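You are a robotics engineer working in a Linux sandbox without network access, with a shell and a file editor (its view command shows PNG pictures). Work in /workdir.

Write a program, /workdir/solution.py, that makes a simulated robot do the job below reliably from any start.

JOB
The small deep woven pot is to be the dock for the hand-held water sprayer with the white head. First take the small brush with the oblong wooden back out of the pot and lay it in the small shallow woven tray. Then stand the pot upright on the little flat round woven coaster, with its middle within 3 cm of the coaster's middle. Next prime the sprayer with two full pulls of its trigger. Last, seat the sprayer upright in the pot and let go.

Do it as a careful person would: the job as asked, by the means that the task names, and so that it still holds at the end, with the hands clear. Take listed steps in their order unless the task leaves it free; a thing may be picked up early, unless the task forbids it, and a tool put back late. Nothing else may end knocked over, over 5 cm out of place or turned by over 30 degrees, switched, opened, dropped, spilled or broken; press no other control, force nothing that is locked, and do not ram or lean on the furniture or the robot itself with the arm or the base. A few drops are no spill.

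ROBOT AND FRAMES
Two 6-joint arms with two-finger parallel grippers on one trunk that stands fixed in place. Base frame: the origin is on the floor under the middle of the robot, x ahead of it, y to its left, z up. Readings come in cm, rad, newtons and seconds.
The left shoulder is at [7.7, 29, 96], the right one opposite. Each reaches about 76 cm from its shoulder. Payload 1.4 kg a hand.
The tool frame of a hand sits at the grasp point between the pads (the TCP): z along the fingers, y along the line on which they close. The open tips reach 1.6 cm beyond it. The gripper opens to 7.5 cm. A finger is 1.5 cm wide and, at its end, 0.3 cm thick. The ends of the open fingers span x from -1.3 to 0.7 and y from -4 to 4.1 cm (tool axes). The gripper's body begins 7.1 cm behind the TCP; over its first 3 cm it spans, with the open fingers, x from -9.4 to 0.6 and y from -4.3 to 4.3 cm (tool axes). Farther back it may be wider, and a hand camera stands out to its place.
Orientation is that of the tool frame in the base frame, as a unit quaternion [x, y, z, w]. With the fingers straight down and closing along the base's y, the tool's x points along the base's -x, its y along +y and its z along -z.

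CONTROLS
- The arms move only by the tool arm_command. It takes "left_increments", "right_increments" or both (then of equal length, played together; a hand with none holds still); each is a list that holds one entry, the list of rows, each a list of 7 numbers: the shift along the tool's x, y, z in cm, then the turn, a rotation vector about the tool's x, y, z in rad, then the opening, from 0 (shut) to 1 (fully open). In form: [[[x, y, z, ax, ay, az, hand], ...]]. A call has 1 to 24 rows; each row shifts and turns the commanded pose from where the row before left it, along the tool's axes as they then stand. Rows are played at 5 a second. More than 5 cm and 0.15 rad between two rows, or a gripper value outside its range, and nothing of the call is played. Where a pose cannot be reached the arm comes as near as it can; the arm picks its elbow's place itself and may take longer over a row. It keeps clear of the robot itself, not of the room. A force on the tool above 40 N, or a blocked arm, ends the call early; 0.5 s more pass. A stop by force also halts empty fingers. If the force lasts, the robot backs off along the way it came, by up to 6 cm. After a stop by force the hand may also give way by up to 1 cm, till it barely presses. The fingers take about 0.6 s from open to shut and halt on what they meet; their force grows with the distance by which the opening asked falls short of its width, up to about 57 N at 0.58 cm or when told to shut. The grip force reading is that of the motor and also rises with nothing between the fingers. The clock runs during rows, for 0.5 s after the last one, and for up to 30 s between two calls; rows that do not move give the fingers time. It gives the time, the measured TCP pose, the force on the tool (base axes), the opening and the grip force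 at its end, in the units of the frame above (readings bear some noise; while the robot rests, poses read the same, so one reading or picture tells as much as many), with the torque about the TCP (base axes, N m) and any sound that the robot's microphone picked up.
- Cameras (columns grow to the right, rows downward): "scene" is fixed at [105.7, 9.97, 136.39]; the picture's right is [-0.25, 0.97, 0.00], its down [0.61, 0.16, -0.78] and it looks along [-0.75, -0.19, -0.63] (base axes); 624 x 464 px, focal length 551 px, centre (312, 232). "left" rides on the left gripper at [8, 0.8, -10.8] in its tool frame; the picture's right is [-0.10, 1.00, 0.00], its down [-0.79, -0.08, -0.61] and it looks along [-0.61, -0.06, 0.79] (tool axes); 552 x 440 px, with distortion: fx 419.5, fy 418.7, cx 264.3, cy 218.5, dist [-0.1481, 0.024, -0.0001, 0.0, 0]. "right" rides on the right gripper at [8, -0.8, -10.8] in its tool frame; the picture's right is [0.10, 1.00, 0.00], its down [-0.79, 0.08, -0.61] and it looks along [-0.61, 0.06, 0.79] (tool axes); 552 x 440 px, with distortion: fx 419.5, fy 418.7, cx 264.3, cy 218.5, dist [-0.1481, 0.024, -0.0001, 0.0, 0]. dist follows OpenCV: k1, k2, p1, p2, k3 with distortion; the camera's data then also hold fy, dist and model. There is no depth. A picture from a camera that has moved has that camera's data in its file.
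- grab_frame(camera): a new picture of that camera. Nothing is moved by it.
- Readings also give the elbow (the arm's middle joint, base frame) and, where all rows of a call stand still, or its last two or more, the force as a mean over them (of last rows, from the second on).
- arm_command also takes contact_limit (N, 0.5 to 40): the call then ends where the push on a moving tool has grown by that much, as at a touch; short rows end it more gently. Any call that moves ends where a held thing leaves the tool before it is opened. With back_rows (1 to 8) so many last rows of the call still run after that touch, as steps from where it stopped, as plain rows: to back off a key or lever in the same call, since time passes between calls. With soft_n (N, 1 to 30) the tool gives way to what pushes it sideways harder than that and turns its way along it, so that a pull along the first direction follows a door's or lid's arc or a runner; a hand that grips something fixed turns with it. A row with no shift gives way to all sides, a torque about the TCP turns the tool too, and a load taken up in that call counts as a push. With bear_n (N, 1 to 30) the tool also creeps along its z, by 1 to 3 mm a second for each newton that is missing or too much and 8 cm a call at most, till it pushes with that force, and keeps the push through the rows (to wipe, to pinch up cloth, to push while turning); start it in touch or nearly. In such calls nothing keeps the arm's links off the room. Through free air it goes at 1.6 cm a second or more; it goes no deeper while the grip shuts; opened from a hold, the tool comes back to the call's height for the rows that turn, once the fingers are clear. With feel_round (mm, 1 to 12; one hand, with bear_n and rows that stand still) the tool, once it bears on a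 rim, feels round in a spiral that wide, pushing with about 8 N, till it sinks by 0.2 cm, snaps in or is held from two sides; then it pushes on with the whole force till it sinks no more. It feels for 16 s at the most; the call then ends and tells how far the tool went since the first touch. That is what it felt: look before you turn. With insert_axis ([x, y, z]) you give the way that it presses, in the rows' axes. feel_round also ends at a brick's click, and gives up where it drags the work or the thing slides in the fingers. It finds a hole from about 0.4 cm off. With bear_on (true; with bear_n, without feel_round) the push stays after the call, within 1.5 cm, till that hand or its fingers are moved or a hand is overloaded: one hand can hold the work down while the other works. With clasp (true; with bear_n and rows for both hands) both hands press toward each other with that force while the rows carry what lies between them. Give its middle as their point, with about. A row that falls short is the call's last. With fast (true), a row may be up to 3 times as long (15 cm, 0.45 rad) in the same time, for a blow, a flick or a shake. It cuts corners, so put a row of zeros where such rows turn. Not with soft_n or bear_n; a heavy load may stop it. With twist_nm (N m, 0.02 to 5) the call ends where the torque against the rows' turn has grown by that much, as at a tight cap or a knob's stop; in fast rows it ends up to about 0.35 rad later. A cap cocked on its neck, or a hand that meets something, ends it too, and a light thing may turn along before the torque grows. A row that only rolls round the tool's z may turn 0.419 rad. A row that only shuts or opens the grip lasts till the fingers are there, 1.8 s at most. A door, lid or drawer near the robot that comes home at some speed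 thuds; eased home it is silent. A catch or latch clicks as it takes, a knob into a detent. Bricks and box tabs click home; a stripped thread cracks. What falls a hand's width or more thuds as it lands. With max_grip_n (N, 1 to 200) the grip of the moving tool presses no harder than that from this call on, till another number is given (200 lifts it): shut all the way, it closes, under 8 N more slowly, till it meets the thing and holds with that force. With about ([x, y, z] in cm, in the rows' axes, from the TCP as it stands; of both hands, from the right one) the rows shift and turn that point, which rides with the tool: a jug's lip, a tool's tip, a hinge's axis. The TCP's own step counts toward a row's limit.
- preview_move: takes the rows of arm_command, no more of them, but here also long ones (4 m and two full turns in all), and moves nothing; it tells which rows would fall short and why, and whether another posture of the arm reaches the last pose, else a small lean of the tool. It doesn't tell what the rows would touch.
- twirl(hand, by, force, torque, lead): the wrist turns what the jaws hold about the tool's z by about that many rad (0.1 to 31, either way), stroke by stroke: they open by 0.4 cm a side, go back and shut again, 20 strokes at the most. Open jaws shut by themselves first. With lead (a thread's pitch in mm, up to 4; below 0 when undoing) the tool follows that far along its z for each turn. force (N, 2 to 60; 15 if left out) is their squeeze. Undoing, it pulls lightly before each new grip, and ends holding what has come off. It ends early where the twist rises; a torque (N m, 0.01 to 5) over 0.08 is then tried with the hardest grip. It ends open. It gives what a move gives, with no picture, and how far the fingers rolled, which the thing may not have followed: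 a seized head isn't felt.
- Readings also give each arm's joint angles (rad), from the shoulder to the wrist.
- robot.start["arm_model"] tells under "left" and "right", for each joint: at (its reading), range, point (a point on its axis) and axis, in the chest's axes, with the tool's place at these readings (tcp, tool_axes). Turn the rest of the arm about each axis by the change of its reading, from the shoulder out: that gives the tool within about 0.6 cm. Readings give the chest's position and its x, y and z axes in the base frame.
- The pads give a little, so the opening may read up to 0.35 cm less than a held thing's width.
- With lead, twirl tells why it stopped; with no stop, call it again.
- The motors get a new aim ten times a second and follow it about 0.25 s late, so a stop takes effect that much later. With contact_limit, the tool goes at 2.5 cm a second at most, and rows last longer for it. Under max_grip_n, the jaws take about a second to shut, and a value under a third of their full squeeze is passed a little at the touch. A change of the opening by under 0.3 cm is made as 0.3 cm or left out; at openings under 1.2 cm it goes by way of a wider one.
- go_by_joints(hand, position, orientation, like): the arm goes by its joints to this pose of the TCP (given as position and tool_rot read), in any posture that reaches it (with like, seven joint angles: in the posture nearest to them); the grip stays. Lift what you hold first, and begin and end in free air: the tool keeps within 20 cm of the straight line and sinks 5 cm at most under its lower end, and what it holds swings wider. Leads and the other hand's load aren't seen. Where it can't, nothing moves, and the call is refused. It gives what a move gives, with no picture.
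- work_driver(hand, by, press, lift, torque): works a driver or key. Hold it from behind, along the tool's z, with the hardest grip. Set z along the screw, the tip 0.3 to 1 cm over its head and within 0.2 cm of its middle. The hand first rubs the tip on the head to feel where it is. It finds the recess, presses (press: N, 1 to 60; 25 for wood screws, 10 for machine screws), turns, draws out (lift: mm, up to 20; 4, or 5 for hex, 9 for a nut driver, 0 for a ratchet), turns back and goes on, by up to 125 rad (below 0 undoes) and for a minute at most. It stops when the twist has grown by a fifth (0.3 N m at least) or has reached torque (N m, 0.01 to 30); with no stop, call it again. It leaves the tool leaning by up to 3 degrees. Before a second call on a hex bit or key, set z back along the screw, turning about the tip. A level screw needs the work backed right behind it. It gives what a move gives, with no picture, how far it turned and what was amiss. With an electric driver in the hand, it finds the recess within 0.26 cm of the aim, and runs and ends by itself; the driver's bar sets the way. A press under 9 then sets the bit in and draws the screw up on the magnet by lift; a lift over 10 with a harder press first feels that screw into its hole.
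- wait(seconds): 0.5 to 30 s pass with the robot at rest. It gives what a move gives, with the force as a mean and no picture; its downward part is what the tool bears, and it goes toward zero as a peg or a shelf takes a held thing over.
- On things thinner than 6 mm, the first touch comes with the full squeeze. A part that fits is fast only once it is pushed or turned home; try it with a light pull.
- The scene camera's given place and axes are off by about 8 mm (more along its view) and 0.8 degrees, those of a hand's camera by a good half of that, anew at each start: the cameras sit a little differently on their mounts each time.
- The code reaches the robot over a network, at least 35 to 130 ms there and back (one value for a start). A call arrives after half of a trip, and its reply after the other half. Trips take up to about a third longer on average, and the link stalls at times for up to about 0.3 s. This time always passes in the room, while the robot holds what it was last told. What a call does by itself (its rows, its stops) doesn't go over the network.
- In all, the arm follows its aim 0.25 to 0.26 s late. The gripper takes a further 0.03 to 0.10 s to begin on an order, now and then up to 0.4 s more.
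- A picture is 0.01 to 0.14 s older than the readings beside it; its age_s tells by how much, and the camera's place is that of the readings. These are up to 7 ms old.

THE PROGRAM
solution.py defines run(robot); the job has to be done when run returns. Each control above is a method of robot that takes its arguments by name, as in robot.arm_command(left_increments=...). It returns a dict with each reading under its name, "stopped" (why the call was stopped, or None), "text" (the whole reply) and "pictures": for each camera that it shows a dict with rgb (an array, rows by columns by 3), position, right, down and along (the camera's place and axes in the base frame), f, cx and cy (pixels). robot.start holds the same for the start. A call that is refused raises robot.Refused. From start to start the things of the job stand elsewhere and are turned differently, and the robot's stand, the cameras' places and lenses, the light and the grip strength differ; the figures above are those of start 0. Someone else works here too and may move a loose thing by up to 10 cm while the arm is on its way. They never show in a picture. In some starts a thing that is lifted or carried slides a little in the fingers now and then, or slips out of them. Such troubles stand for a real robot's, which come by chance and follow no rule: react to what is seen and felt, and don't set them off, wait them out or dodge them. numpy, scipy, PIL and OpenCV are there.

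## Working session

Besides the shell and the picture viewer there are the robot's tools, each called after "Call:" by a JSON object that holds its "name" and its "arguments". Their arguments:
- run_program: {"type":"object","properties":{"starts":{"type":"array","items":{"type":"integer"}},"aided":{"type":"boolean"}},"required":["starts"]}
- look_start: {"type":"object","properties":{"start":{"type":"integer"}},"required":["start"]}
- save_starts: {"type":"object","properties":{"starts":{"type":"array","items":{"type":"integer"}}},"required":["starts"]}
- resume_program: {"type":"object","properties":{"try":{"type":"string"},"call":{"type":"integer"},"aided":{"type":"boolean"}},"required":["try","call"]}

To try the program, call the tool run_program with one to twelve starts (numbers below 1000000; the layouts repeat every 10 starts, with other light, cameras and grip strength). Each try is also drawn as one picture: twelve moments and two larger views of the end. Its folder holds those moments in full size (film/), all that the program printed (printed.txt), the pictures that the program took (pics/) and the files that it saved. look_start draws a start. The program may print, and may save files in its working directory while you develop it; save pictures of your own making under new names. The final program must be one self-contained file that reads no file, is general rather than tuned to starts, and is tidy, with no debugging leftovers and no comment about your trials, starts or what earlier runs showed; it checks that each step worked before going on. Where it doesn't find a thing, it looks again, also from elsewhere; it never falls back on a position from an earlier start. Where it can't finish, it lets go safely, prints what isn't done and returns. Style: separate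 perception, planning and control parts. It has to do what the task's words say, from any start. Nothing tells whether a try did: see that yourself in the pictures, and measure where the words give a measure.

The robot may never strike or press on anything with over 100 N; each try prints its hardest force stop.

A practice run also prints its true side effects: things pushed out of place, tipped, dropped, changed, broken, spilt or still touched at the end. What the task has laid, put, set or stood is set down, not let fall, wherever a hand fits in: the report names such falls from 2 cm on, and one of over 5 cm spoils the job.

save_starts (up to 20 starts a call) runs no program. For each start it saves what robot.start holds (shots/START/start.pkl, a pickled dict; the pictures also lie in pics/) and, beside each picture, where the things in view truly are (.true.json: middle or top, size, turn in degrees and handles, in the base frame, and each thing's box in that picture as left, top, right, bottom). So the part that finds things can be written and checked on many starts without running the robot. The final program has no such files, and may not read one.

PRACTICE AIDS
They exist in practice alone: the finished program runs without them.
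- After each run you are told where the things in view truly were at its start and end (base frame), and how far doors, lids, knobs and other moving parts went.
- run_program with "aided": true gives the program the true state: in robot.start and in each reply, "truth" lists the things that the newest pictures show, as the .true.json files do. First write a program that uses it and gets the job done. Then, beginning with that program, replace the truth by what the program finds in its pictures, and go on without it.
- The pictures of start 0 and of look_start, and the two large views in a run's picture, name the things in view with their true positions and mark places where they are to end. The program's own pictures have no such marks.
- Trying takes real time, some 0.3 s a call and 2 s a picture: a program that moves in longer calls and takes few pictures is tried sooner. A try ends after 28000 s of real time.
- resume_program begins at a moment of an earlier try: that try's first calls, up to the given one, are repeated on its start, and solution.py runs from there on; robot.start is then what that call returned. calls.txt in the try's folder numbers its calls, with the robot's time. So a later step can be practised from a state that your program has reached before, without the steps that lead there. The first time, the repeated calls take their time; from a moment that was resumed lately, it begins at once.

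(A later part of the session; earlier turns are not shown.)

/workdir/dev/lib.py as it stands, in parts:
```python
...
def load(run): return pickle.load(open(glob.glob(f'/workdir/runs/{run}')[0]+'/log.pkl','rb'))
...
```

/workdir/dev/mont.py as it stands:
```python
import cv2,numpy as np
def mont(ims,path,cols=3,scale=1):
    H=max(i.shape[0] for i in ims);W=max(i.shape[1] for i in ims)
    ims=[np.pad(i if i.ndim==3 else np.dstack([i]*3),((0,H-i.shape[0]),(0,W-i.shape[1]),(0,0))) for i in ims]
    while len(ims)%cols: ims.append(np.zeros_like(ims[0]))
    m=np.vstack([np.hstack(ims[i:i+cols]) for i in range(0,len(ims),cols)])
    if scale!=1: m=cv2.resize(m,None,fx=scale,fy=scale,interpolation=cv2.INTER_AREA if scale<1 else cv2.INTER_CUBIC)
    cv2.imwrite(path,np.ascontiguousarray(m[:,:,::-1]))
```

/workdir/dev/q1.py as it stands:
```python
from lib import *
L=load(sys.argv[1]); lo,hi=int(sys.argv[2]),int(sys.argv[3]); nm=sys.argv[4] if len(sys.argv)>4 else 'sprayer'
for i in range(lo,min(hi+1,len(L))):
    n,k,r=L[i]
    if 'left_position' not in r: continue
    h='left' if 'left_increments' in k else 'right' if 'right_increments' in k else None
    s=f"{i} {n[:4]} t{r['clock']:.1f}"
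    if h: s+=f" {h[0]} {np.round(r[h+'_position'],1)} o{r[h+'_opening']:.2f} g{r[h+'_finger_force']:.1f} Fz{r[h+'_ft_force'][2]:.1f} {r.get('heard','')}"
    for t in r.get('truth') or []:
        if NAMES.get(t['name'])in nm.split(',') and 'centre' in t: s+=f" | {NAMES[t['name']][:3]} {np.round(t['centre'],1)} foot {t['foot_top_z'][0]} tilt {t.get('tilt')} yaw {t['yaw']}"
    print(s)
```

```bash
cd /workdir/dev; python sl.py 015 2>&1 | tail -3; python q1.py 015_start142 102 140 sprayer 2>&1 | tail -32 | cut -c1-130; grep grab ../runs/015_start142/calls.txt | awk '$1>132 && $1<175{printf "%s ",$1}'; python - <<'E' 2>&1 | tail -5
from lib import *
L=load('015_start142')
for t in L[-1][2]['truth']+L[140][2]['truth']:
    if 'spray' in t['name'] or 'scale' in t['name']: print({k:v for k,v in t.items() if k!='box'})
E
```

```text
015_start142 106 sprayer dt 1.8 dz 2.6 o 3.6>3.8 f0 foot 72.0>72.0 tilt 0 
102 arm_ t141.4 r [58.7  2.3 88.6] o6.47 g0.1 Fz4.2  | spr [60.   4.6 79.8] foot 72.0 tilt 0 yaw -90.0
104 arm_ t144.2 r [59.2  5.6 88.9] o6.47 g0.1 Fz1.9  | spr [60.   4.6 79.8] foot 72.0 tilt 0 yaw -90.0
105 arm_ t146.6 r [59.3  5.6 88.7] o3.61 g21.2 Fz1.9  | spr [60.   4.6 79.8] foot 72.0 tilt 0 yaw -90.0
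106 arm_ t148.4 r [59.3  5.6 91.4] o3.78 g0.1 Fz-4.1  | spr [59.6  4.7 79.8] foot 72.0 tilt 0 yaw -94.0
107 arm_ t150.4 r [59.3  5.7 91.8] o2.12 g21.4 Fz0.0  | spr [59.9  4.6 79.8] foot 72.0 tilt 1 yaw -99.0
108 arm_ t151.9 r [59.4  5.7 91.7] o2.12 g22.0 Fz0.7  | spr [60.   4.7 79.8] foot 72.0 tilt 1 yaw -99.0
109 arm_ t152.9 r [59.4  5.6 91.6] o2.12 g22.4 Fz0.5  | spr [60.   4.7 79.8] foot 72.0 tilt 0 yaw -99.0
110 arm_ t154.5 r [59.4  5.6 91.6] o6.49 g0.1 Fz-0.4  | spr [60.   4.7 79.8] foot 72.0 tilt 0 yaw -99.0
111 arm_ t155.9 r [59.3  5.6 89. ] o6.49 g0.1 Fz3.5  | spr [60.   4.7 79.8] foot 72.0 tilt 0 yaw -99.0
112 arm_ t157.3 r [59.   2.8 88.7] o6.49 g0.1 Fz-5.3  | spr [60.   4.7 79.8] foot 72.0 tilt 0 yaw -99.0
113 arm_ t158.5 r [58.4  0.5 88.5] o6.49 g0.1 Fz-4.4  | spr [60.   4.7 79.8] foot 72.0 tilt 0 yaw -99.0
114 arm_ t159.7 r [58.  -2.3 88.7] o6.49 g0.2 Fz-3.1  | spr [60.   4.7 79.8] foot 72.0 tilt 0 yaw -99.0
115 arm_ t160.4 r [57.9 -3.2 88.5] o6.49 g0.0 Fz-3.7  | spr [60.   4.7 79.8] foot 72.0 tilt 0 yaw -99.0
119 arm_ t164.7 r [56.2 -3.4 88.8] o6.49 g0.0 Fz-6.2  | spr [60.   4.7 79.8] foot 72.0 tilt 0 yaw -99.0
120 arm_ t165.7 r [56.2 -3.4 88.8] o6.49 g0.1 Fz-2.4  | spr [60.   4.7 79.8] foot 72.0 tilt 0 yaw -99.0
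123 arm_ t168.9 r [57.5  0.3 89.2] o6.49 g0.1 Fz2.0  | spr [60.   4.7 79.8] foot 72.0 tilt 0 yaw -99.0
125 arm_ t171.0 r [58.1  2.6 89. ] o6.49 g0.0 Fz2.6  | spr [60.   4.7 79.8] foot 72.0 tilt 0 yaw -99.0
127 arm_ t173.7 r [59.3  5.6 89.1] o6.49 g0.2 Fz4.4  | spr [60.   4.7 79.8] foot 72.0 tilt 0 yaw -99.0
128 arm_ t176.1 r [59.3  5.8 89.1] o3.59 g21.5 Fz2.7  | spr [60.   4.8 79.8] foot 72.0 tilt 0 yaw -99.0
129 arm_ t177.9 r [59.4  5.7 91.2] o3.59 g21.6 Fz-5.0  | spr [60.   4.8 81.6] foot 73.8 tilt 1 yaw -99.0
130 arm_ t179.3 r [59.1  5.6 96.8] o3.59 g21.5 Fz-3.7  | spr [59.6  4.7 87.2] foot 79.3 tilt 2 yaw -99.0
131 arm_ t181.0 r [61.   1.6 97.7] o3.59 g21.5 Fz-4.6  | spr [61.5  1.1 88.1] foot 80.3 tilt 1 yaw -105.0
132 arm_ t183.1 r [ 63.2  -3.  101. ] o4.09 g0.0 Fz-1.5 thud, thud | spr [53.6 -8.  75.2] foot 70.9 tilt 90 yaw -68.0
133 arm_ t186.6 r [ 63.3  -3.  101.5] o0.00 g44.3 Fz-1.8  | spr [51.8 -3.5 75.2] foot 71.0 tilt 90 yaw -68.0
134 arm_ t188.4 r [ 63.3  -3.  101.5] o6.53 g0.0 Fz-1.9  | spr [51.8 -3.5 75.2] foot 71.0 tilt 90 yaw -68.0
135 arm_ t189.6 r [ 62.4  -4.5 101.1] o6.53 g0.1 Fz-1.8  | spr [51.8 -3.5 75.2] foot 71.0 tilt 90 yaw -68.0
136 arm_ t190.8 r [ 60.8  -6.7 101.1] o6.53 g0.0 Fz-1.7  | spr [51.8 -3.5 75.2] foot 71.0 tilt 90 yaw -68.0
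137 arm_ t191.9 r [ 59.3  -9.  100.8] o6.53 g0.1 Fz-1.8  | spr [51.8 -3.5 75.2] foot 71.0 tilt 90 yaw -68.0
138 arm_ t192.9 r [ 58.4 -10.5 100.7] o6.53 g0.0 Fz-0.5  | spr [51.8 -3.5 75.2] foot 71.0 tilt 90 yaw -68.0
139 140 141 144 145 146 147 148 149 152 153 154 157 158 159 162 163 164 167 168 169 170 171 172 {'name': 'water sprayer', 'centre': [51.8, -3.5, 75.2], 'size': [6.4, 6.4, 15.6], 'yaw': -68.0, 'tilt': 90, 'foot_top_z': [71.0, 79.4]}
{'name': 'spray head of the water sprayer', 'centre': [48.2, -3.3, 74.5], 'size': [9.0, 3.6, 20.6], 'yaw': -68.0, 'tilt': 90, 'foot_top_z': [71.0, 78.0]}
{'name': 'trigger of the sprayer', 'centre': [41.9, -3.6, 73.6], 'handles': [[42.1, -2.9, 73.3]], 'moves': 'turns', 'axis': [0.16, -0.38, -0.91], 'pivot': [39.7, -4.9, 73.8], 'now': -0.0, 'shut_open': [0.0, 20.0]}
{'name': 'water sprayer', 'centre': [51.8, -3.5, 75.2], 'size': [6.4, 6.4, 15.6], 'yaw': -68.0, 'tilt': 90, 'foot_top_z': [71.0, 79.4]}
{'name': 'spray head of the water sprayer', 'centre': [48.2, -3.3, 74.5], 'size': [9.0, 3.6, 20.6], 'yaw': -68.0, 'tilt': 90, 'foot_top_z': [71.0, 78.0]}
```

View /workdir/runs/015_start142/film.png

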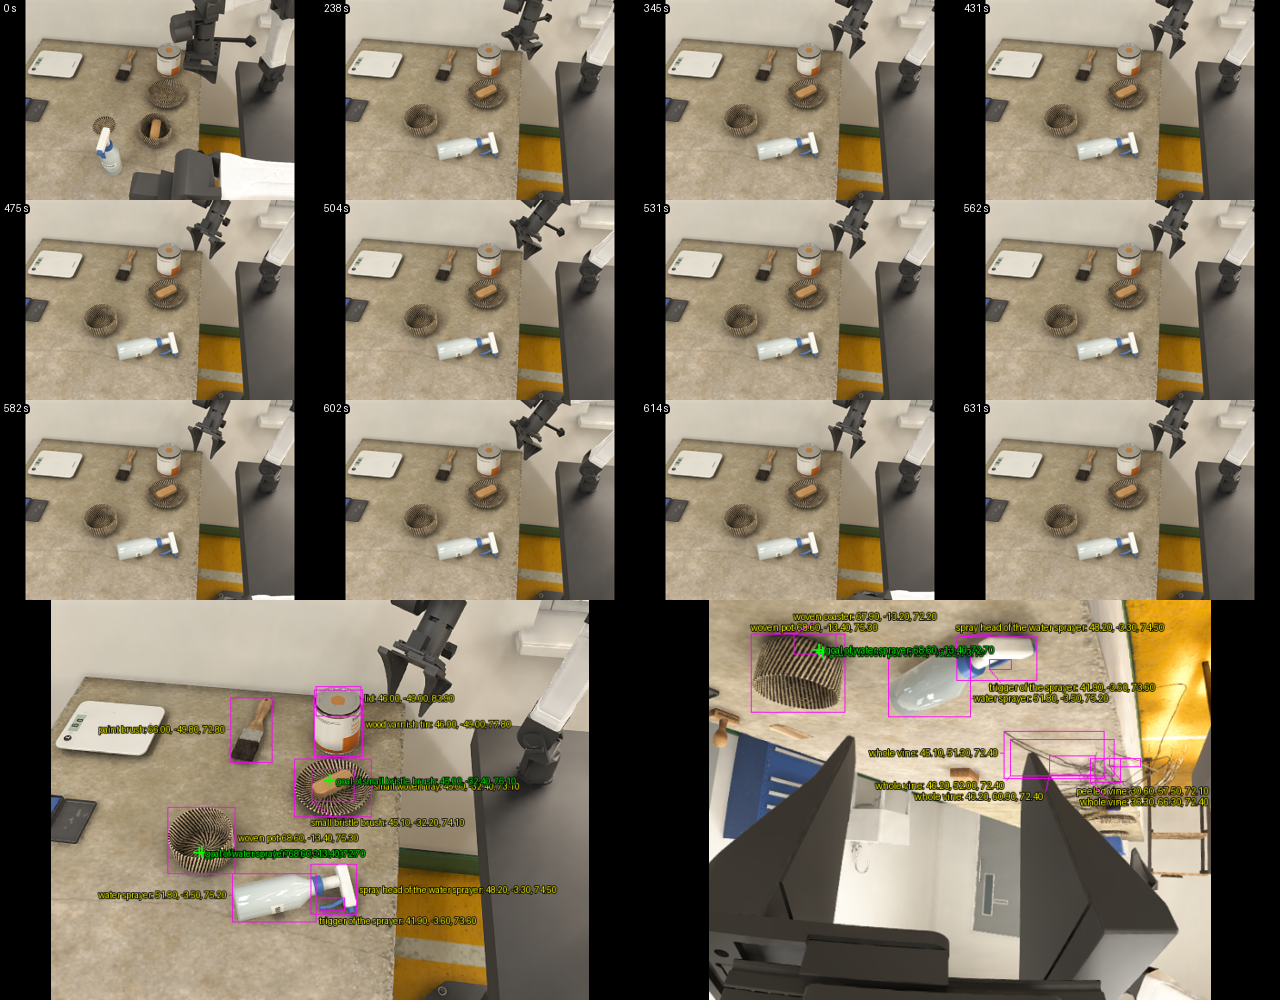

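```bash
cd /workdir/dev; ls; wc -l src/*.py; cat build.sh; cat devtail.py 2>/dev/null || cat src/devtail.py
```

```text
arm.py
build.sh
devtail.py
ed.py
ev.py
explib.py
fb.py
fbset.sh
fr.py
fr2.py
fs.py
he1.py
he2.py
he3.py
he4.py
hz.py
kin.py
ld.py
ld2.py
ld3.py
lib.py
mont.py
pnp.py
pr.py
pv.py
q1.py
rect.py
rp.py
sl.py
src
t1.py
t2.py
t3.py
t4.py
t5.py
t6.py
t7.py
t8.py
t9.py
  180 src/a_base.py
  218 src/b_picture.py
  351 src/d_world.py
   76 src/e_kin.py
  260 src/f_plan.py
  413 src/g_control.py
 1498 total
#!/bin/bash
cd /workdir/dev; cat src/*.py > /workdir/solution.py
[ "$1" = final ] || sed "s/@MODE@/$1/" devtail.py >> /workdir/solution.py
python -c "import ast;ast.parse(open('/workdir/solution.py').read())" && wc -l /workdir/solution.py


# ---- development only ----
import pickle as _pk, time as _tm, traceback as _tb
_N={'small bristle brush':'brush','small woven tray':'tray','woven pot':'pot','woven coaster':'coaster','water sprayer':'sprayer'}
class _Rec:
    def __init__(s,robot): s._r=robot; s.start=robot.start; s.Refused=robot.Refused; s.log=[('start',{},s._pack(robot.start))]
    def _pack(s,r):
        r=dict(r); r['pictures']={c:{**p,'rgb':cv2.imencode('.png',np.ascontiguousarray(p['rgb']))[1]} for c,p in (r.get('pictures') or {}).items()}; return r
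    def __getattr__(s,n):
        def f(**k):
            _hook(s.job,n,k)
            try: r=getattr(s._r,n)(**k)
            except s.Refused as e: s.log.append((n,k,{'refused':str(e)})); raise
            s.log.append((n,k,s._pack(r))); return r
        return f
def run(robot):
    rec=_Rec(robot)
    rec.job=Job(rec)
    try: rec.job.run()
    except Exception: _tb.print_exc()
    finally: _pk.dump(rec.log,open('log.pkl','wb'))

_MODE="@MODE@"
_S={}
def _hook(job,n,k):
    w=job.world
    if 'rng' not in _S:
        _S['rng']=r=np.random.default_rng(int(abs(w.read['left'][0,3]*977+w.read['right'][1,3]*7919)*100))
        _S['slip']={m:int(r.integers(0,{'brush':6,'pot':5,'sprayer':6}[m])) for m in ('brush','pot','sprayer') if m in _MODE}
        _S['move']={i:(m,r.uniform(4,10),r.uniform(0,6.28)) for i,m in zip((int(r.integers(2,30)),int(r.integers(2,30)),int(r.integers(35,60)),int(r.integers(70,110))),(str(r.choice(['pot','tray'])),'tray',str(r.choice(['pot','coaster'])),str(r.choice(['sprayer','sprayer','pot']))))} if 'move' in _MODE else {}
        _S['i']=0
    r=_S['rng']; _S['i']+=1
    if n!='arm_command': return
    for i in [i for i in _S['move'] if i<=_S['i']]:
        m,d,a=_S['move'].pop(i)
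        if m in w.standing() and not job.exits and not any(gap(w.tool(h),w.place(m))<18 for h in HANDS):
            for o in [m]+[o for o in w.standing() if w.base_of(o)==m or o==w.base_of(m)]: w.anchor[o]=shifted(w.anchor[o],(d*np.cos(a),d*np.sin(a),0))
            print('[belief of',m,'shifted',round(d),'at call',_S['i'],']')
    for h in list(job.hands.widths):
        m=w.held[h]; rows=k.get(h+'_increments',[[]])[0]
        if m in _S['slip'] and len(rows)>3 and 'max_grip_n' not in k:
            _S['slip'][m]-=1
            if _S['slip'][m]<0:
                del _S['slip'][m]; j=int(r.integers(0,len(rows)-1))
                for row in rows[j:j+4]: row[6]=(w.opening[h]+.55)/7.5
                print('[made',m,'slip at call',_S['i'],']')
```

```bash
cd /workdir/dev; cat src/a_base.py src/b_picture.py
```

```text
"""Dock a water sprayer in a woven pot.

The brush goes from the pot into the tray, the pot onto the coaster; the sprayer is primed
with two pulls of its trigger and then seated in the pot.

Parts: geometry and shapes, perception (Picture, World), planning (Kinematics, Planner),
control (Hands) and the job itself (Job). Lengths are in cm, angles in rad.
"""
import contextlib
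import itertools
from collections import namedtuple

import cv2
import numpy as np
from numpy.linalg import inv
from scipy.spatial import ConvexHull
from scipy.spatial.transform import Rotation

HANDS = ("left", "right")
UP = np.array([0.0, 0.0, 1.0])
TABLE_Z = 72.0
DEG = np.pi / 180


class Setback(Exception):
    """A step did not work out as planned."""


# ======================================================================================
# Geometry and shapes
# ======================================================================================

def pose(position=(0, 0, 0), rotation=np.eye(3)):
    """4 x 4 transforms; the arguments may hold many."""
    position, rotation = np.asarray(position, float), np.asarray(rotation, float)
    result = np.zeros(np.broadcast_shapes(position.shape[:-1], rotation.shape[:-2]) + (4, 4))
    result[..., :3, :3], result[..., :3, 3], result[..., 3, 3] = rotation, position, 1
    return result


def turn(axis, angle):
    """Rotation matrices about the axis "x", "y" or "z"."""
    i, j = {"x": (1, 2), "y": (2, 0), "z": (0, 1)}[axis]
    result = np.broadcast_to(np.eye(3), np.shape(angle) + (3, 3)).copy()
    result[..., i, i] = result[..., j, j] = np.cos(angle)
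    result[..., j, i], result[..., i, j] = np.sin(angle), -np.sin(angle)
    return result


def rotation_of(vector):
    return Rotation.from_rotvec(vector).as_matrix()


def vector_of(rotation):
    return Rotation.from_matrix(rotation).as_rotvec()


def nudge(six):
    """The transform of a shift (first three) and a rotation vector (last three)."""
    return pose(six[..., :3], rotation_of(six[..., 3:]))


def six_of(transform):
    return np.concatenate([transform[..., :3, 3], vector_of(transform[..., :3, :3])], -1)


def apply(transform, points):
    return points @ np.swapaxes(transform[..., :3, :3], -1, -2) + transform[..., None, :3, 3]


def shifted(transform, shift):
    return pose(shift) @ transform


def yaw_of(transform):
    return np.arctan2(transform[1, 0], transform[0, 0])


def lean_of(transform):
    return np.arccos(transform[..., 2, 2].clip(-1, 1))


def wrapped(angle, period=2 * np.pi):
    return (angle + period / 2) % period - period / 2


def gap(a, b):
    """Level distance between the origins of two transforms."""
    return np.linalg.norm((a - b)[..., :2, 3], axis=-1)


def way_length(a, b, per_rad):
    """How far apart two poses are; a turn counts so many cm to the rad."""
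    step = six_of(inv(a) @ b)
    return np.maximum(np.linalg.norm(step[..., :3], axis=-1), per_rad * np.linalg.norm(step[..., 3:], axis=-1))


def other_hand(hand):
    return HANDS[hand == "left"]


def lathe(*profile, sides=32):
    """Points of a round solid, from (radius, height) pairs."""
    a = np.linspace(0, 2 * np.pi, sides, endpoint=False)
    return np.array([(r * c, r * s, z) for r, z in profile for c, s in zip(np.cos(a), np.sin(a))])


def box(xs, ys, zs):
    return np.array(list(itertools.product(xs, ys, zs)), float)


def slab(profile, half_width):
    """Points of a flat solid, from its outline in x and z."""
    return np.array([(x, y, z) for x, z in profile for y in (-half_width, half_width)])


# A thing is a list of convex parts; its origin lies in the middle of its foot, and its x runs
# along the brush's back or the sprayer's nozzle. The cue tells how a part shows in a picture.
Part = namedtuple("Part", "cue points")
POT_RADIUS, POT_HEIGHT = 6.1, 5.9
SHAPES = {
    "tray": [Part("weave", lathe((6.8, 0.0), (7.8, 0.8), (8.25, 2.1)))],
    "pot": [Part("weave", lathe((4.9, 0.0), (5.7, 1.0), (6.05, 2.6), (POT_RADIUS, 5.8)))],
    "coaster": [Part("weave", lathe((4.6, 0.2)))],
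    "brush": [Part("wood", np.vstack([box((-4.0, 4.0), (-1.8, 1.8), (2.7, 3.1)),
                                      box((-4.7, 4.7), (-1.0, 1.0), (2.7, 3.1)),
                                      box((-4.2, 4.2), (-1.4, 1.4), (3.4,))])),
              Part(None, box((-4.3, 4.3), (-1.5, 1.5), (0.0, 2.1)))],
    "sprayer": [Part("blue", lathe((1.8, 14.3), (1.8, 16.0), sides=20)),
                Part("blue", slab([(3.15, 19.3), (3.95, 19.3), (4.65, 16.6), (3.87, 16.6)], 0.65)),
                Part("blue", slab([(3.87, 16.6), (4.65, 16.6), (4.45, 14.55), (3.85, 14.55)], 0.65)),
                Part("blue", lathe((0.75, 5.1), (0.65, 6.2), sides=12)[:, [2, 1, 0]] + 20.3 * UP),
                Part(None, box((-2.8, 5.1), (-1.1, 1.1), (19.25, 21.4))),
                Part(None, lathe((1.1, 16.0), (1.1, 19.3), sides=12)),
                Part(None, lathe((3.2, 0.0), (3.2, 11.2), (1.55, 14.3), sides=16))],
}


def rolled_brush(angle):
    """The brush's parts after it has rolled over, when all of its back's edge shows."""
    back, bristles = SHAPES["brush"]
    back = back._replace(points=np.vstack([back.points, back.points[:16] - 0.75 * UP]))
    roll = pose(1.7 * UP, turn("x", angle)) @ pose(-1.7 * UP)
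    return [part._replace(points=apply(roll, part.points)) for part in (back, bristles)]


# The looks that a thing may have when it has fallen: its parts, and how far it may lean on a wall.
FALLS = {"brush": list(itertools.product((SHAPES["brush"], rolled_brush(75 * DEG), rolled_brush(np.pi)),
                                         DEG * np.array([0, 18, 32, 46, 60])))}
POINTS = {name: np.vstack([part.points for part in parts]) for name, parts in SHAPES.items()}
ROUND = ("tray", "pot", "coaster")
RESTS_ON = {"brush": ("pot", "tray"), "pot": ("coaster",), "sprayer": ("pot",)}
WEIGHT = {"brush": 0.3, "pot": 0.6, "sprayer": 2.9}     # N
FLOOR = 0.38        # height of the coaster's top and of the pot's and the tray's floor
FULL_OPENING = 7.5
THINNEST = 0.12     # opening under which shut fingers are empty


# The things as bodies to keep clear of: upright tubes (x, inner and outer radius, bottom, top).
BODIES = {"tray": [(0, 7.0, 8.3, 0, 2.2)], "pot": [(0, 5.55, 6.15, 0, POT_HEIGHT)], "coaster": [(0, -9, 4.6, 0, FLOOR)],
          "brush": [(x, -9, 1.9, 0, 3.4) for x in (-3, 0, 3)],
          "sprayer": [(0, -9, 3.2, 0, 13), (0, -9, 1.8, 13, 19.2), (4, -9, 0.8, 14.5, 19.2),
                      *[(x, -9, 1.3, 19.2, 21.4) for x in (-1.7, 0.5, 2.8, 5)]]}


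def clearance(points, name, place, solid=False):
    """Distance of points from a thing; as a solid, a pot is taken to be full to its rim."""
    x, inner, outer, bottom, top = np.array(BODIES[name]).T
    local = apply(inv(place), points)
    radius = np.hypot(local[..., :1] - x, local[..., 1:2])
    aside = radius - outer if solid else np.maximum(radius - outer, inner - radius)
    above = np.maximum(local[..., 2:] - top, bottom - local[..., 2:])
    return (np.hypot(aside.clip(0), above.clip(0)) + np.maximum(aside, above).clip(None, 0)).min(-1)


def finger(side, opening, whole=False):
    """One finger in the tool frame: its slim end, or all of it."""
    cuts = [(1.6, -0.6, 0.6, 0.2), (-0.6, -2.2, 0.62, 0.55)] + whole * [(-7.1, -7.5, 0.7, 2.7)]
    return np.vstack([box((top, bottom), (side * opening / 2, side * (opening / 2 + thick)), (z,))
                      for z, top, bottom, thick in cuts])


# ======================================================================================
# Perception
# ======================================================================================

def disc(size):
    size = max(3, int(size) | 1)
    return cv2.getStructuringElement(cv2.MORPH_ELLIPSE, (size, size))


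def blurred(image, sigma):
    return cv2.GaussianBlur(image, (0, 0), sigma)


def lookup(image, pixels):
    """Interpolated values of an image at these pixels; zero outside of it."""
    flat = np.clip(pixels, -9, 9999).reshape(-1, pixels.shape[-2], 2).astype(np.float32)
    rows = [cv2.remap(image, flat[i:i + 30000], None, cv2.INTER_LINEAR)
            for i in range(0, len(flat), 30000)]
    return np.vstack(rows).reshape(pixels.shape[:-1])


class Picture:
    """One picture with its lens, and the cues by which the things show in it."""

    def __init__(self, camera, data):
        self.camera, self.rgb = camera, data["rgb"].astype(np.float32)
        self.focal = np.array([data["f"], data.get("fy", data["f"])])
        self.centre = np.array([data["cx"], data["cy"]]) - 0.5
        self.radial = data.get("dist", (0, 0))[:2]
        axes = np.array([data["right"], data["down"], data["along"]]).T
        self.given_pose = pose(data["position"], Rotation.from_matrix(axes).as_matrix())
        self.cues = {}

    def project(self, points):
        """Pixels of points in the camera's frame."""
        flat = points[..., :2] / np.maximum(points[..., 2:], 0.5)
        r2 = np.minimum((flat ** 2).sum(-1, keepdims=True), 1.2)
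        return flat * (1 + self.radial[0] * r2 + self.radial[1] * r2 ** 2) * self.focal + self.centre

    def scale(self, points):
        """Pixels per cm at points in the camera's frame."""
        return self.focal[0] / np.maximum(points[..., 2], 4.0)

    def cover(self, solids):
        """Mask of the pixels that these convex solids cover (points in the camera's frame)."""
        mask = np.zeros(self.rgb.shape[:2], np.uint8)
        for points in solids:
            if points[:, 2].max() > 1:
                hull = cv2.convexHull(np.round(self.project(points)).astype(np.int32))
                cv2.fillConvexPoly(mask, hull, 1)
        return mask

    def cue(self, kind, scale):
        """Map from 0 to 1 of how much each pixel looks like this kind, at about this scale."""
        scale = 1.3 ** round(np.log(scale) / np.log(1.3)) if kind in ("weave", "wood") else 0
        if (kind, scale) not in self.cues:
            self.cues[kind, scale] = np.clip(getattr(self, "_" + kind)(scale), 0, 1).astype(np.float32)
        return self.cues[kind, scale]

    def _weave(self, scale):
        grey = np.log(blurred(self.rgb.mean(2), max(0.5, 0.04 * scale)) + 8)
        kernel = disc(max(7, 0.8 * scale))
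        ripple = (cv2.morphologyEx(grey, cv2.MORPH_CLOSE, kernel)
                  - cv2.morphologyEx(grey, cv2.MORPH_OPEN, kernel))
        return (ripple - 0.12) / 0.35

    def _wood(self, scale):
        colour = np.log(blurred(self.rgb, max(0.7, 0.04 * scale)) + 15)
        red, yellow = (tint - np.median(tint) for tint in (colour[..., 0] - colour[..., 1], colour[..., 1] - colour[..., 2]))
        warm = np.minimum((red - 0.06) / 0.08, (0.7 - yellow) / 0.15).clip(0, 1) * (1 - self.cue("weave", scale))
        light = np.exp(colour[..., 0])
        brightest = cv2.dilate(cv2.morphologyEx(warm * light, cv2.MORPH_OPEN, disc(0.7 * scale)), np.ones((int(4 * scale),) * 2))
        warm *= ((light / (brightest + 1) - 0.35) / 0.2).clip(0, 1)
        return cv2.morphologyEx(warm, cv2.MORPH_OPEN, disc(0.7 * scale))

    def _blue(self, _):
        colour = blurred(self.rgb, 0.6)
        colour = colour / np.median(colour.reshape(-1, 3) / (colour.mean(2).reshape(-1, 1) + 1), axis=0)
        return ((colour[..., 2] - colour[..., 0]) / (colour[..., 2] + 15) - 0.15) / 0.3

    def _dark(self, _):
        return (5.5 - np.log(blurred(self.rgb[..., 0], 0.6) + 8)) / 3


def outline(pixels, count):
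    """Evenly spaced samples on the convex outline of projected points (many sets at once).

    Gives the two point indices between which each sample lies, its share of the way from the
    first to the second, its pixel and the outward normal.
    """
    angles = np.linspace(0, 2 * np.pi, count, endpoint=False) + 0.01
    corners = np.argmax(pixels @ np.array([np.cos(angles), np.sin(angles)]), axis=-2)
    starts = np.take_along_axis(pixels, corners[..., None], -2)
    steps = np.roll(starts, -1, -2) - starts
    lengths = np.linalg.norm(steps, axis=-1) + 1e-9
    ends = np.cumsum(lengths, -1)
    way = (np.arange(count) + 0.5) / count * ends[..., -1:]
    side = (way[..., None] > ends[..., None, :]).sum(-1)
    first, second, length, end = (np.take_along_axis(a, side, -1)
                                  for a in (corners, np.roll(corners, -1, -1), lengths, ends))
    start, step = (np.take_along_axis(a, side[..., None], -2) for a in (starts, steps))
    share = 1 - (end - way) / length
    normal = step[..., ::-1] * (1, -1) / length[..., None]
    return first, second, share, start + share[..., None] * step, normal


# A measurement of a small step away from a pose, as information matrix and vector; how many
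# points of the outline have an edge in the picture, and their share of those in view.
Match = namedtuple("Match", "matrix vector count share")
SCATTER = np.random.default_rng(0).normal(size=(900, 6)) * np.repeat([0, 0.15, 0.4, 1, 1.4], [1, 99, 200, 400, 200])[:, None]


class Sighting:
    """Matches the parts of one thing against one picture; poses are in the camera's frame."""

    PROBE = {"weave": 0.7, "wood": 0.6, "blue": 0.3, "dark": 0.15}   # cm either side of an outline
    CONTRAST = {"weave": 0.25, "wood": 0.3, "blue": 0.35, "dark": 0.06}
    SEARCH = {"weave": 1.2, "wood": 1.1, "blue": 0.6, "dark": 0.2}   # cm within which edges are sought

    def __init__(self, picture, parts, hidden, near):
        self.picture, self.all_parts = picture, parts
        self.parts = [p for p in parts if p.cue]
        self.kind = self.parts[0].cue
        self.middle = self.parts[0].points.mean(0)
        self.seen = np.ones(picture.rgb.shape[:2], np.float32) - hidden
        self.cue = picture.cue(self.kind, float(self.scale(near)))

    def scale(self, place):
        return self.picture.scale(apply(place, self.middle[None]))[..., 0]

    def stepped(self, place, steps):
        """The poses after small steps, which turn the thing about the middle of its first part."""
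        return place @ pose(self.middle) @ nudge(steps) @ pose(-self.middle)

    def fill(self, places):
        """How much the middle of the first part looks like the thing at each pose; a cheap test."""
        core = self.middle + np.abs(self.parts[0].points - self.middle).max(0)[[1, 1, 2]] * lathe((0.7, 0.3), sides=6)
        return lookup(self.cue * self.seen, self.picture.project(apply(places, core))).mean(-1)

    def score(self, places, parts=None):
        """Contrast across the outline at each pose (to 1), and the share of the outline in view."""
        reach = np.maximum(self.PROBE[self.kind] * self.scale(places), 1.5)[..., None, None]
        contrast, shown = [], []
        for part in self.parts[:parts]:
            *_, pixel, normal = outline(self.picture.project(apply(places, part.points)), 24)
            inner, outer = pixel - reach * normal, pixel + reach * normal
            seen = lookup(self.seen, inner) * lookup(self.seen, outer)
            contrast.append(seen * (lookup(self.cue, inner) - lookup(self.cue, outer)))
            shown.append(seen)
        weights = np.array([2.0] + [1.0] * (len(shown) - 1))
        return (np.average(np.mean(values, -1), 0, weights) for values in (contrast, shown))

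    def edges(self, place, search):
        """Outline points, their normals, their edges in the picture, and how many are in view."""
        scale = float(self.scale(place))
        width = int(max(3, self.PROBE[self.kind] * scale))
        reach = int(max(5, 2 * search * self.SEARCH[self.kind] * scale))
        offsets = 0.5 * (np.arange(-reach - width, reach + width) + 0.5)
        found, in_view = [], 0
        for part in self.parts:
            first, second, share, _, normal = outline(self.picture.project(apply(place, part.points)), 60)
            points = part.points[first] + share[:, None] * (part.points[second] - part.points[first])
            pixel = self.picture.project(apply(place, points))
            probes = pixel[:, None] + offsets[:, None] * normal[:, None]
            sums = np.pad(np.cumsum(lookup(self.cue, probes), 1), ((0, 0), (1, 0)))
            step = (2 * sums[:, width:-width] - sums[:, :-2 * width] - sums[:, 2 * width:]) / width
            best = np.argmax(step - 0.05 * np.linspace(-1, 1, 2 * reach + 1) ** 2, axis=1)
            edge = pixel + 0.5 * (best - reach)[:, None] * normal
            across = np.array([-0.5, 0, 0.5])[:, None] * width * normal[:, None]
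            sharp = (step.max(1) > self.CONTRAST[self.kind]) & (best > 0) & (best < 2 * reach)
            clear = [lookup(self.seen, at[:, None] + across).min(1) > 0.9 for at in (pixel, edge)]
            shown = clear[0] & (clear[1] | ~sharp) & ~self.screened(part, place, points)
            good = shown & sharp
            found.append((points[good], normal[good], edge[good]))
            in_view += shown.sum()
        return *(np.vstack(column) for column in zip(*found)), in_view

    def screened(self, part, place, points):
        """Which points of a part lie behind, or at the joint with, another part of the thing."""
        eye = inv(place)[:3, 3]
        rays = (eye - points) / np.linalg.norm(eye - points, axis=1, keepdims=True)
        way = points[:, None] + np.arange(0, 8, 0.5)[:, None] * rays[:, None]
        result = np.zeros(len(points), bool)
        for other in self.all_parts:
            if other is not part:
                faces = ConvexHull(other.points).equations
                result |= ((way @ faces[:, :3].T + faces[:, 3]).max(-1) < 0.08).any(1)
        return result

    def guess(self, place, covariance):
        """The likely step away from a pose after which the outline has the most contrast."""
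        root, best = np.linalg.cholesky(covariance), np.zeros(6)
        for draws in (SCATTER, 0.25 * SCATTER[::3]):
            draws = best + draws
            score, _ = self.score(self.stepped(place, draws @ root.T))
            best = draws[np.argmax(score - 0.004 * (draws ** 2).sum(1))]
        return root @ best

    def fit(self, place, covariance):
        """Measures the step from a pose to where the picture shows the thing; None if it doesn't."""
        step, prior = self.guess(place, covariance), inv(4 * covariance)
        noise = 0.7 + {"weave": 0.07, "wood": 0.09}.get(self.kind, 0.01) * float(self.scale(place))
        trials = np.vstack([np.zeros(6), 1e-4 * np.eye(6)])
        for search in (1.0, 0.8, 0.6, 0.5):
            points, normal, edge, in_view = self.edges(self.stepped(place, step), search)
            if len(points) < 8:
                return None
            for _ in range(3):
                misses = ((edge - self.picture.project(apply(self.stepped(place, step + trials), points))) * normal).sum(-1)
                miss, slope = misses[0], (misses[0] - misses[1:]).T / 1e-4
                spread = max(noise, 1.5 * np.median(np.abs(miss)))
                weight = 0.2 / noise ** 2 / (1 + (miss / spread) ** 2) ** 2
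                matrix, vector = slope.T @ (weight[:, None] * slope), slope.T @ (weight * (miss + slope @ step))
                step = np.linalg.solve(prior + matrix, vector)
        count = (np.abs(miss) < 2.7 * noise).sum()
        return Match(matrix, vector, count, count / in_view)
```

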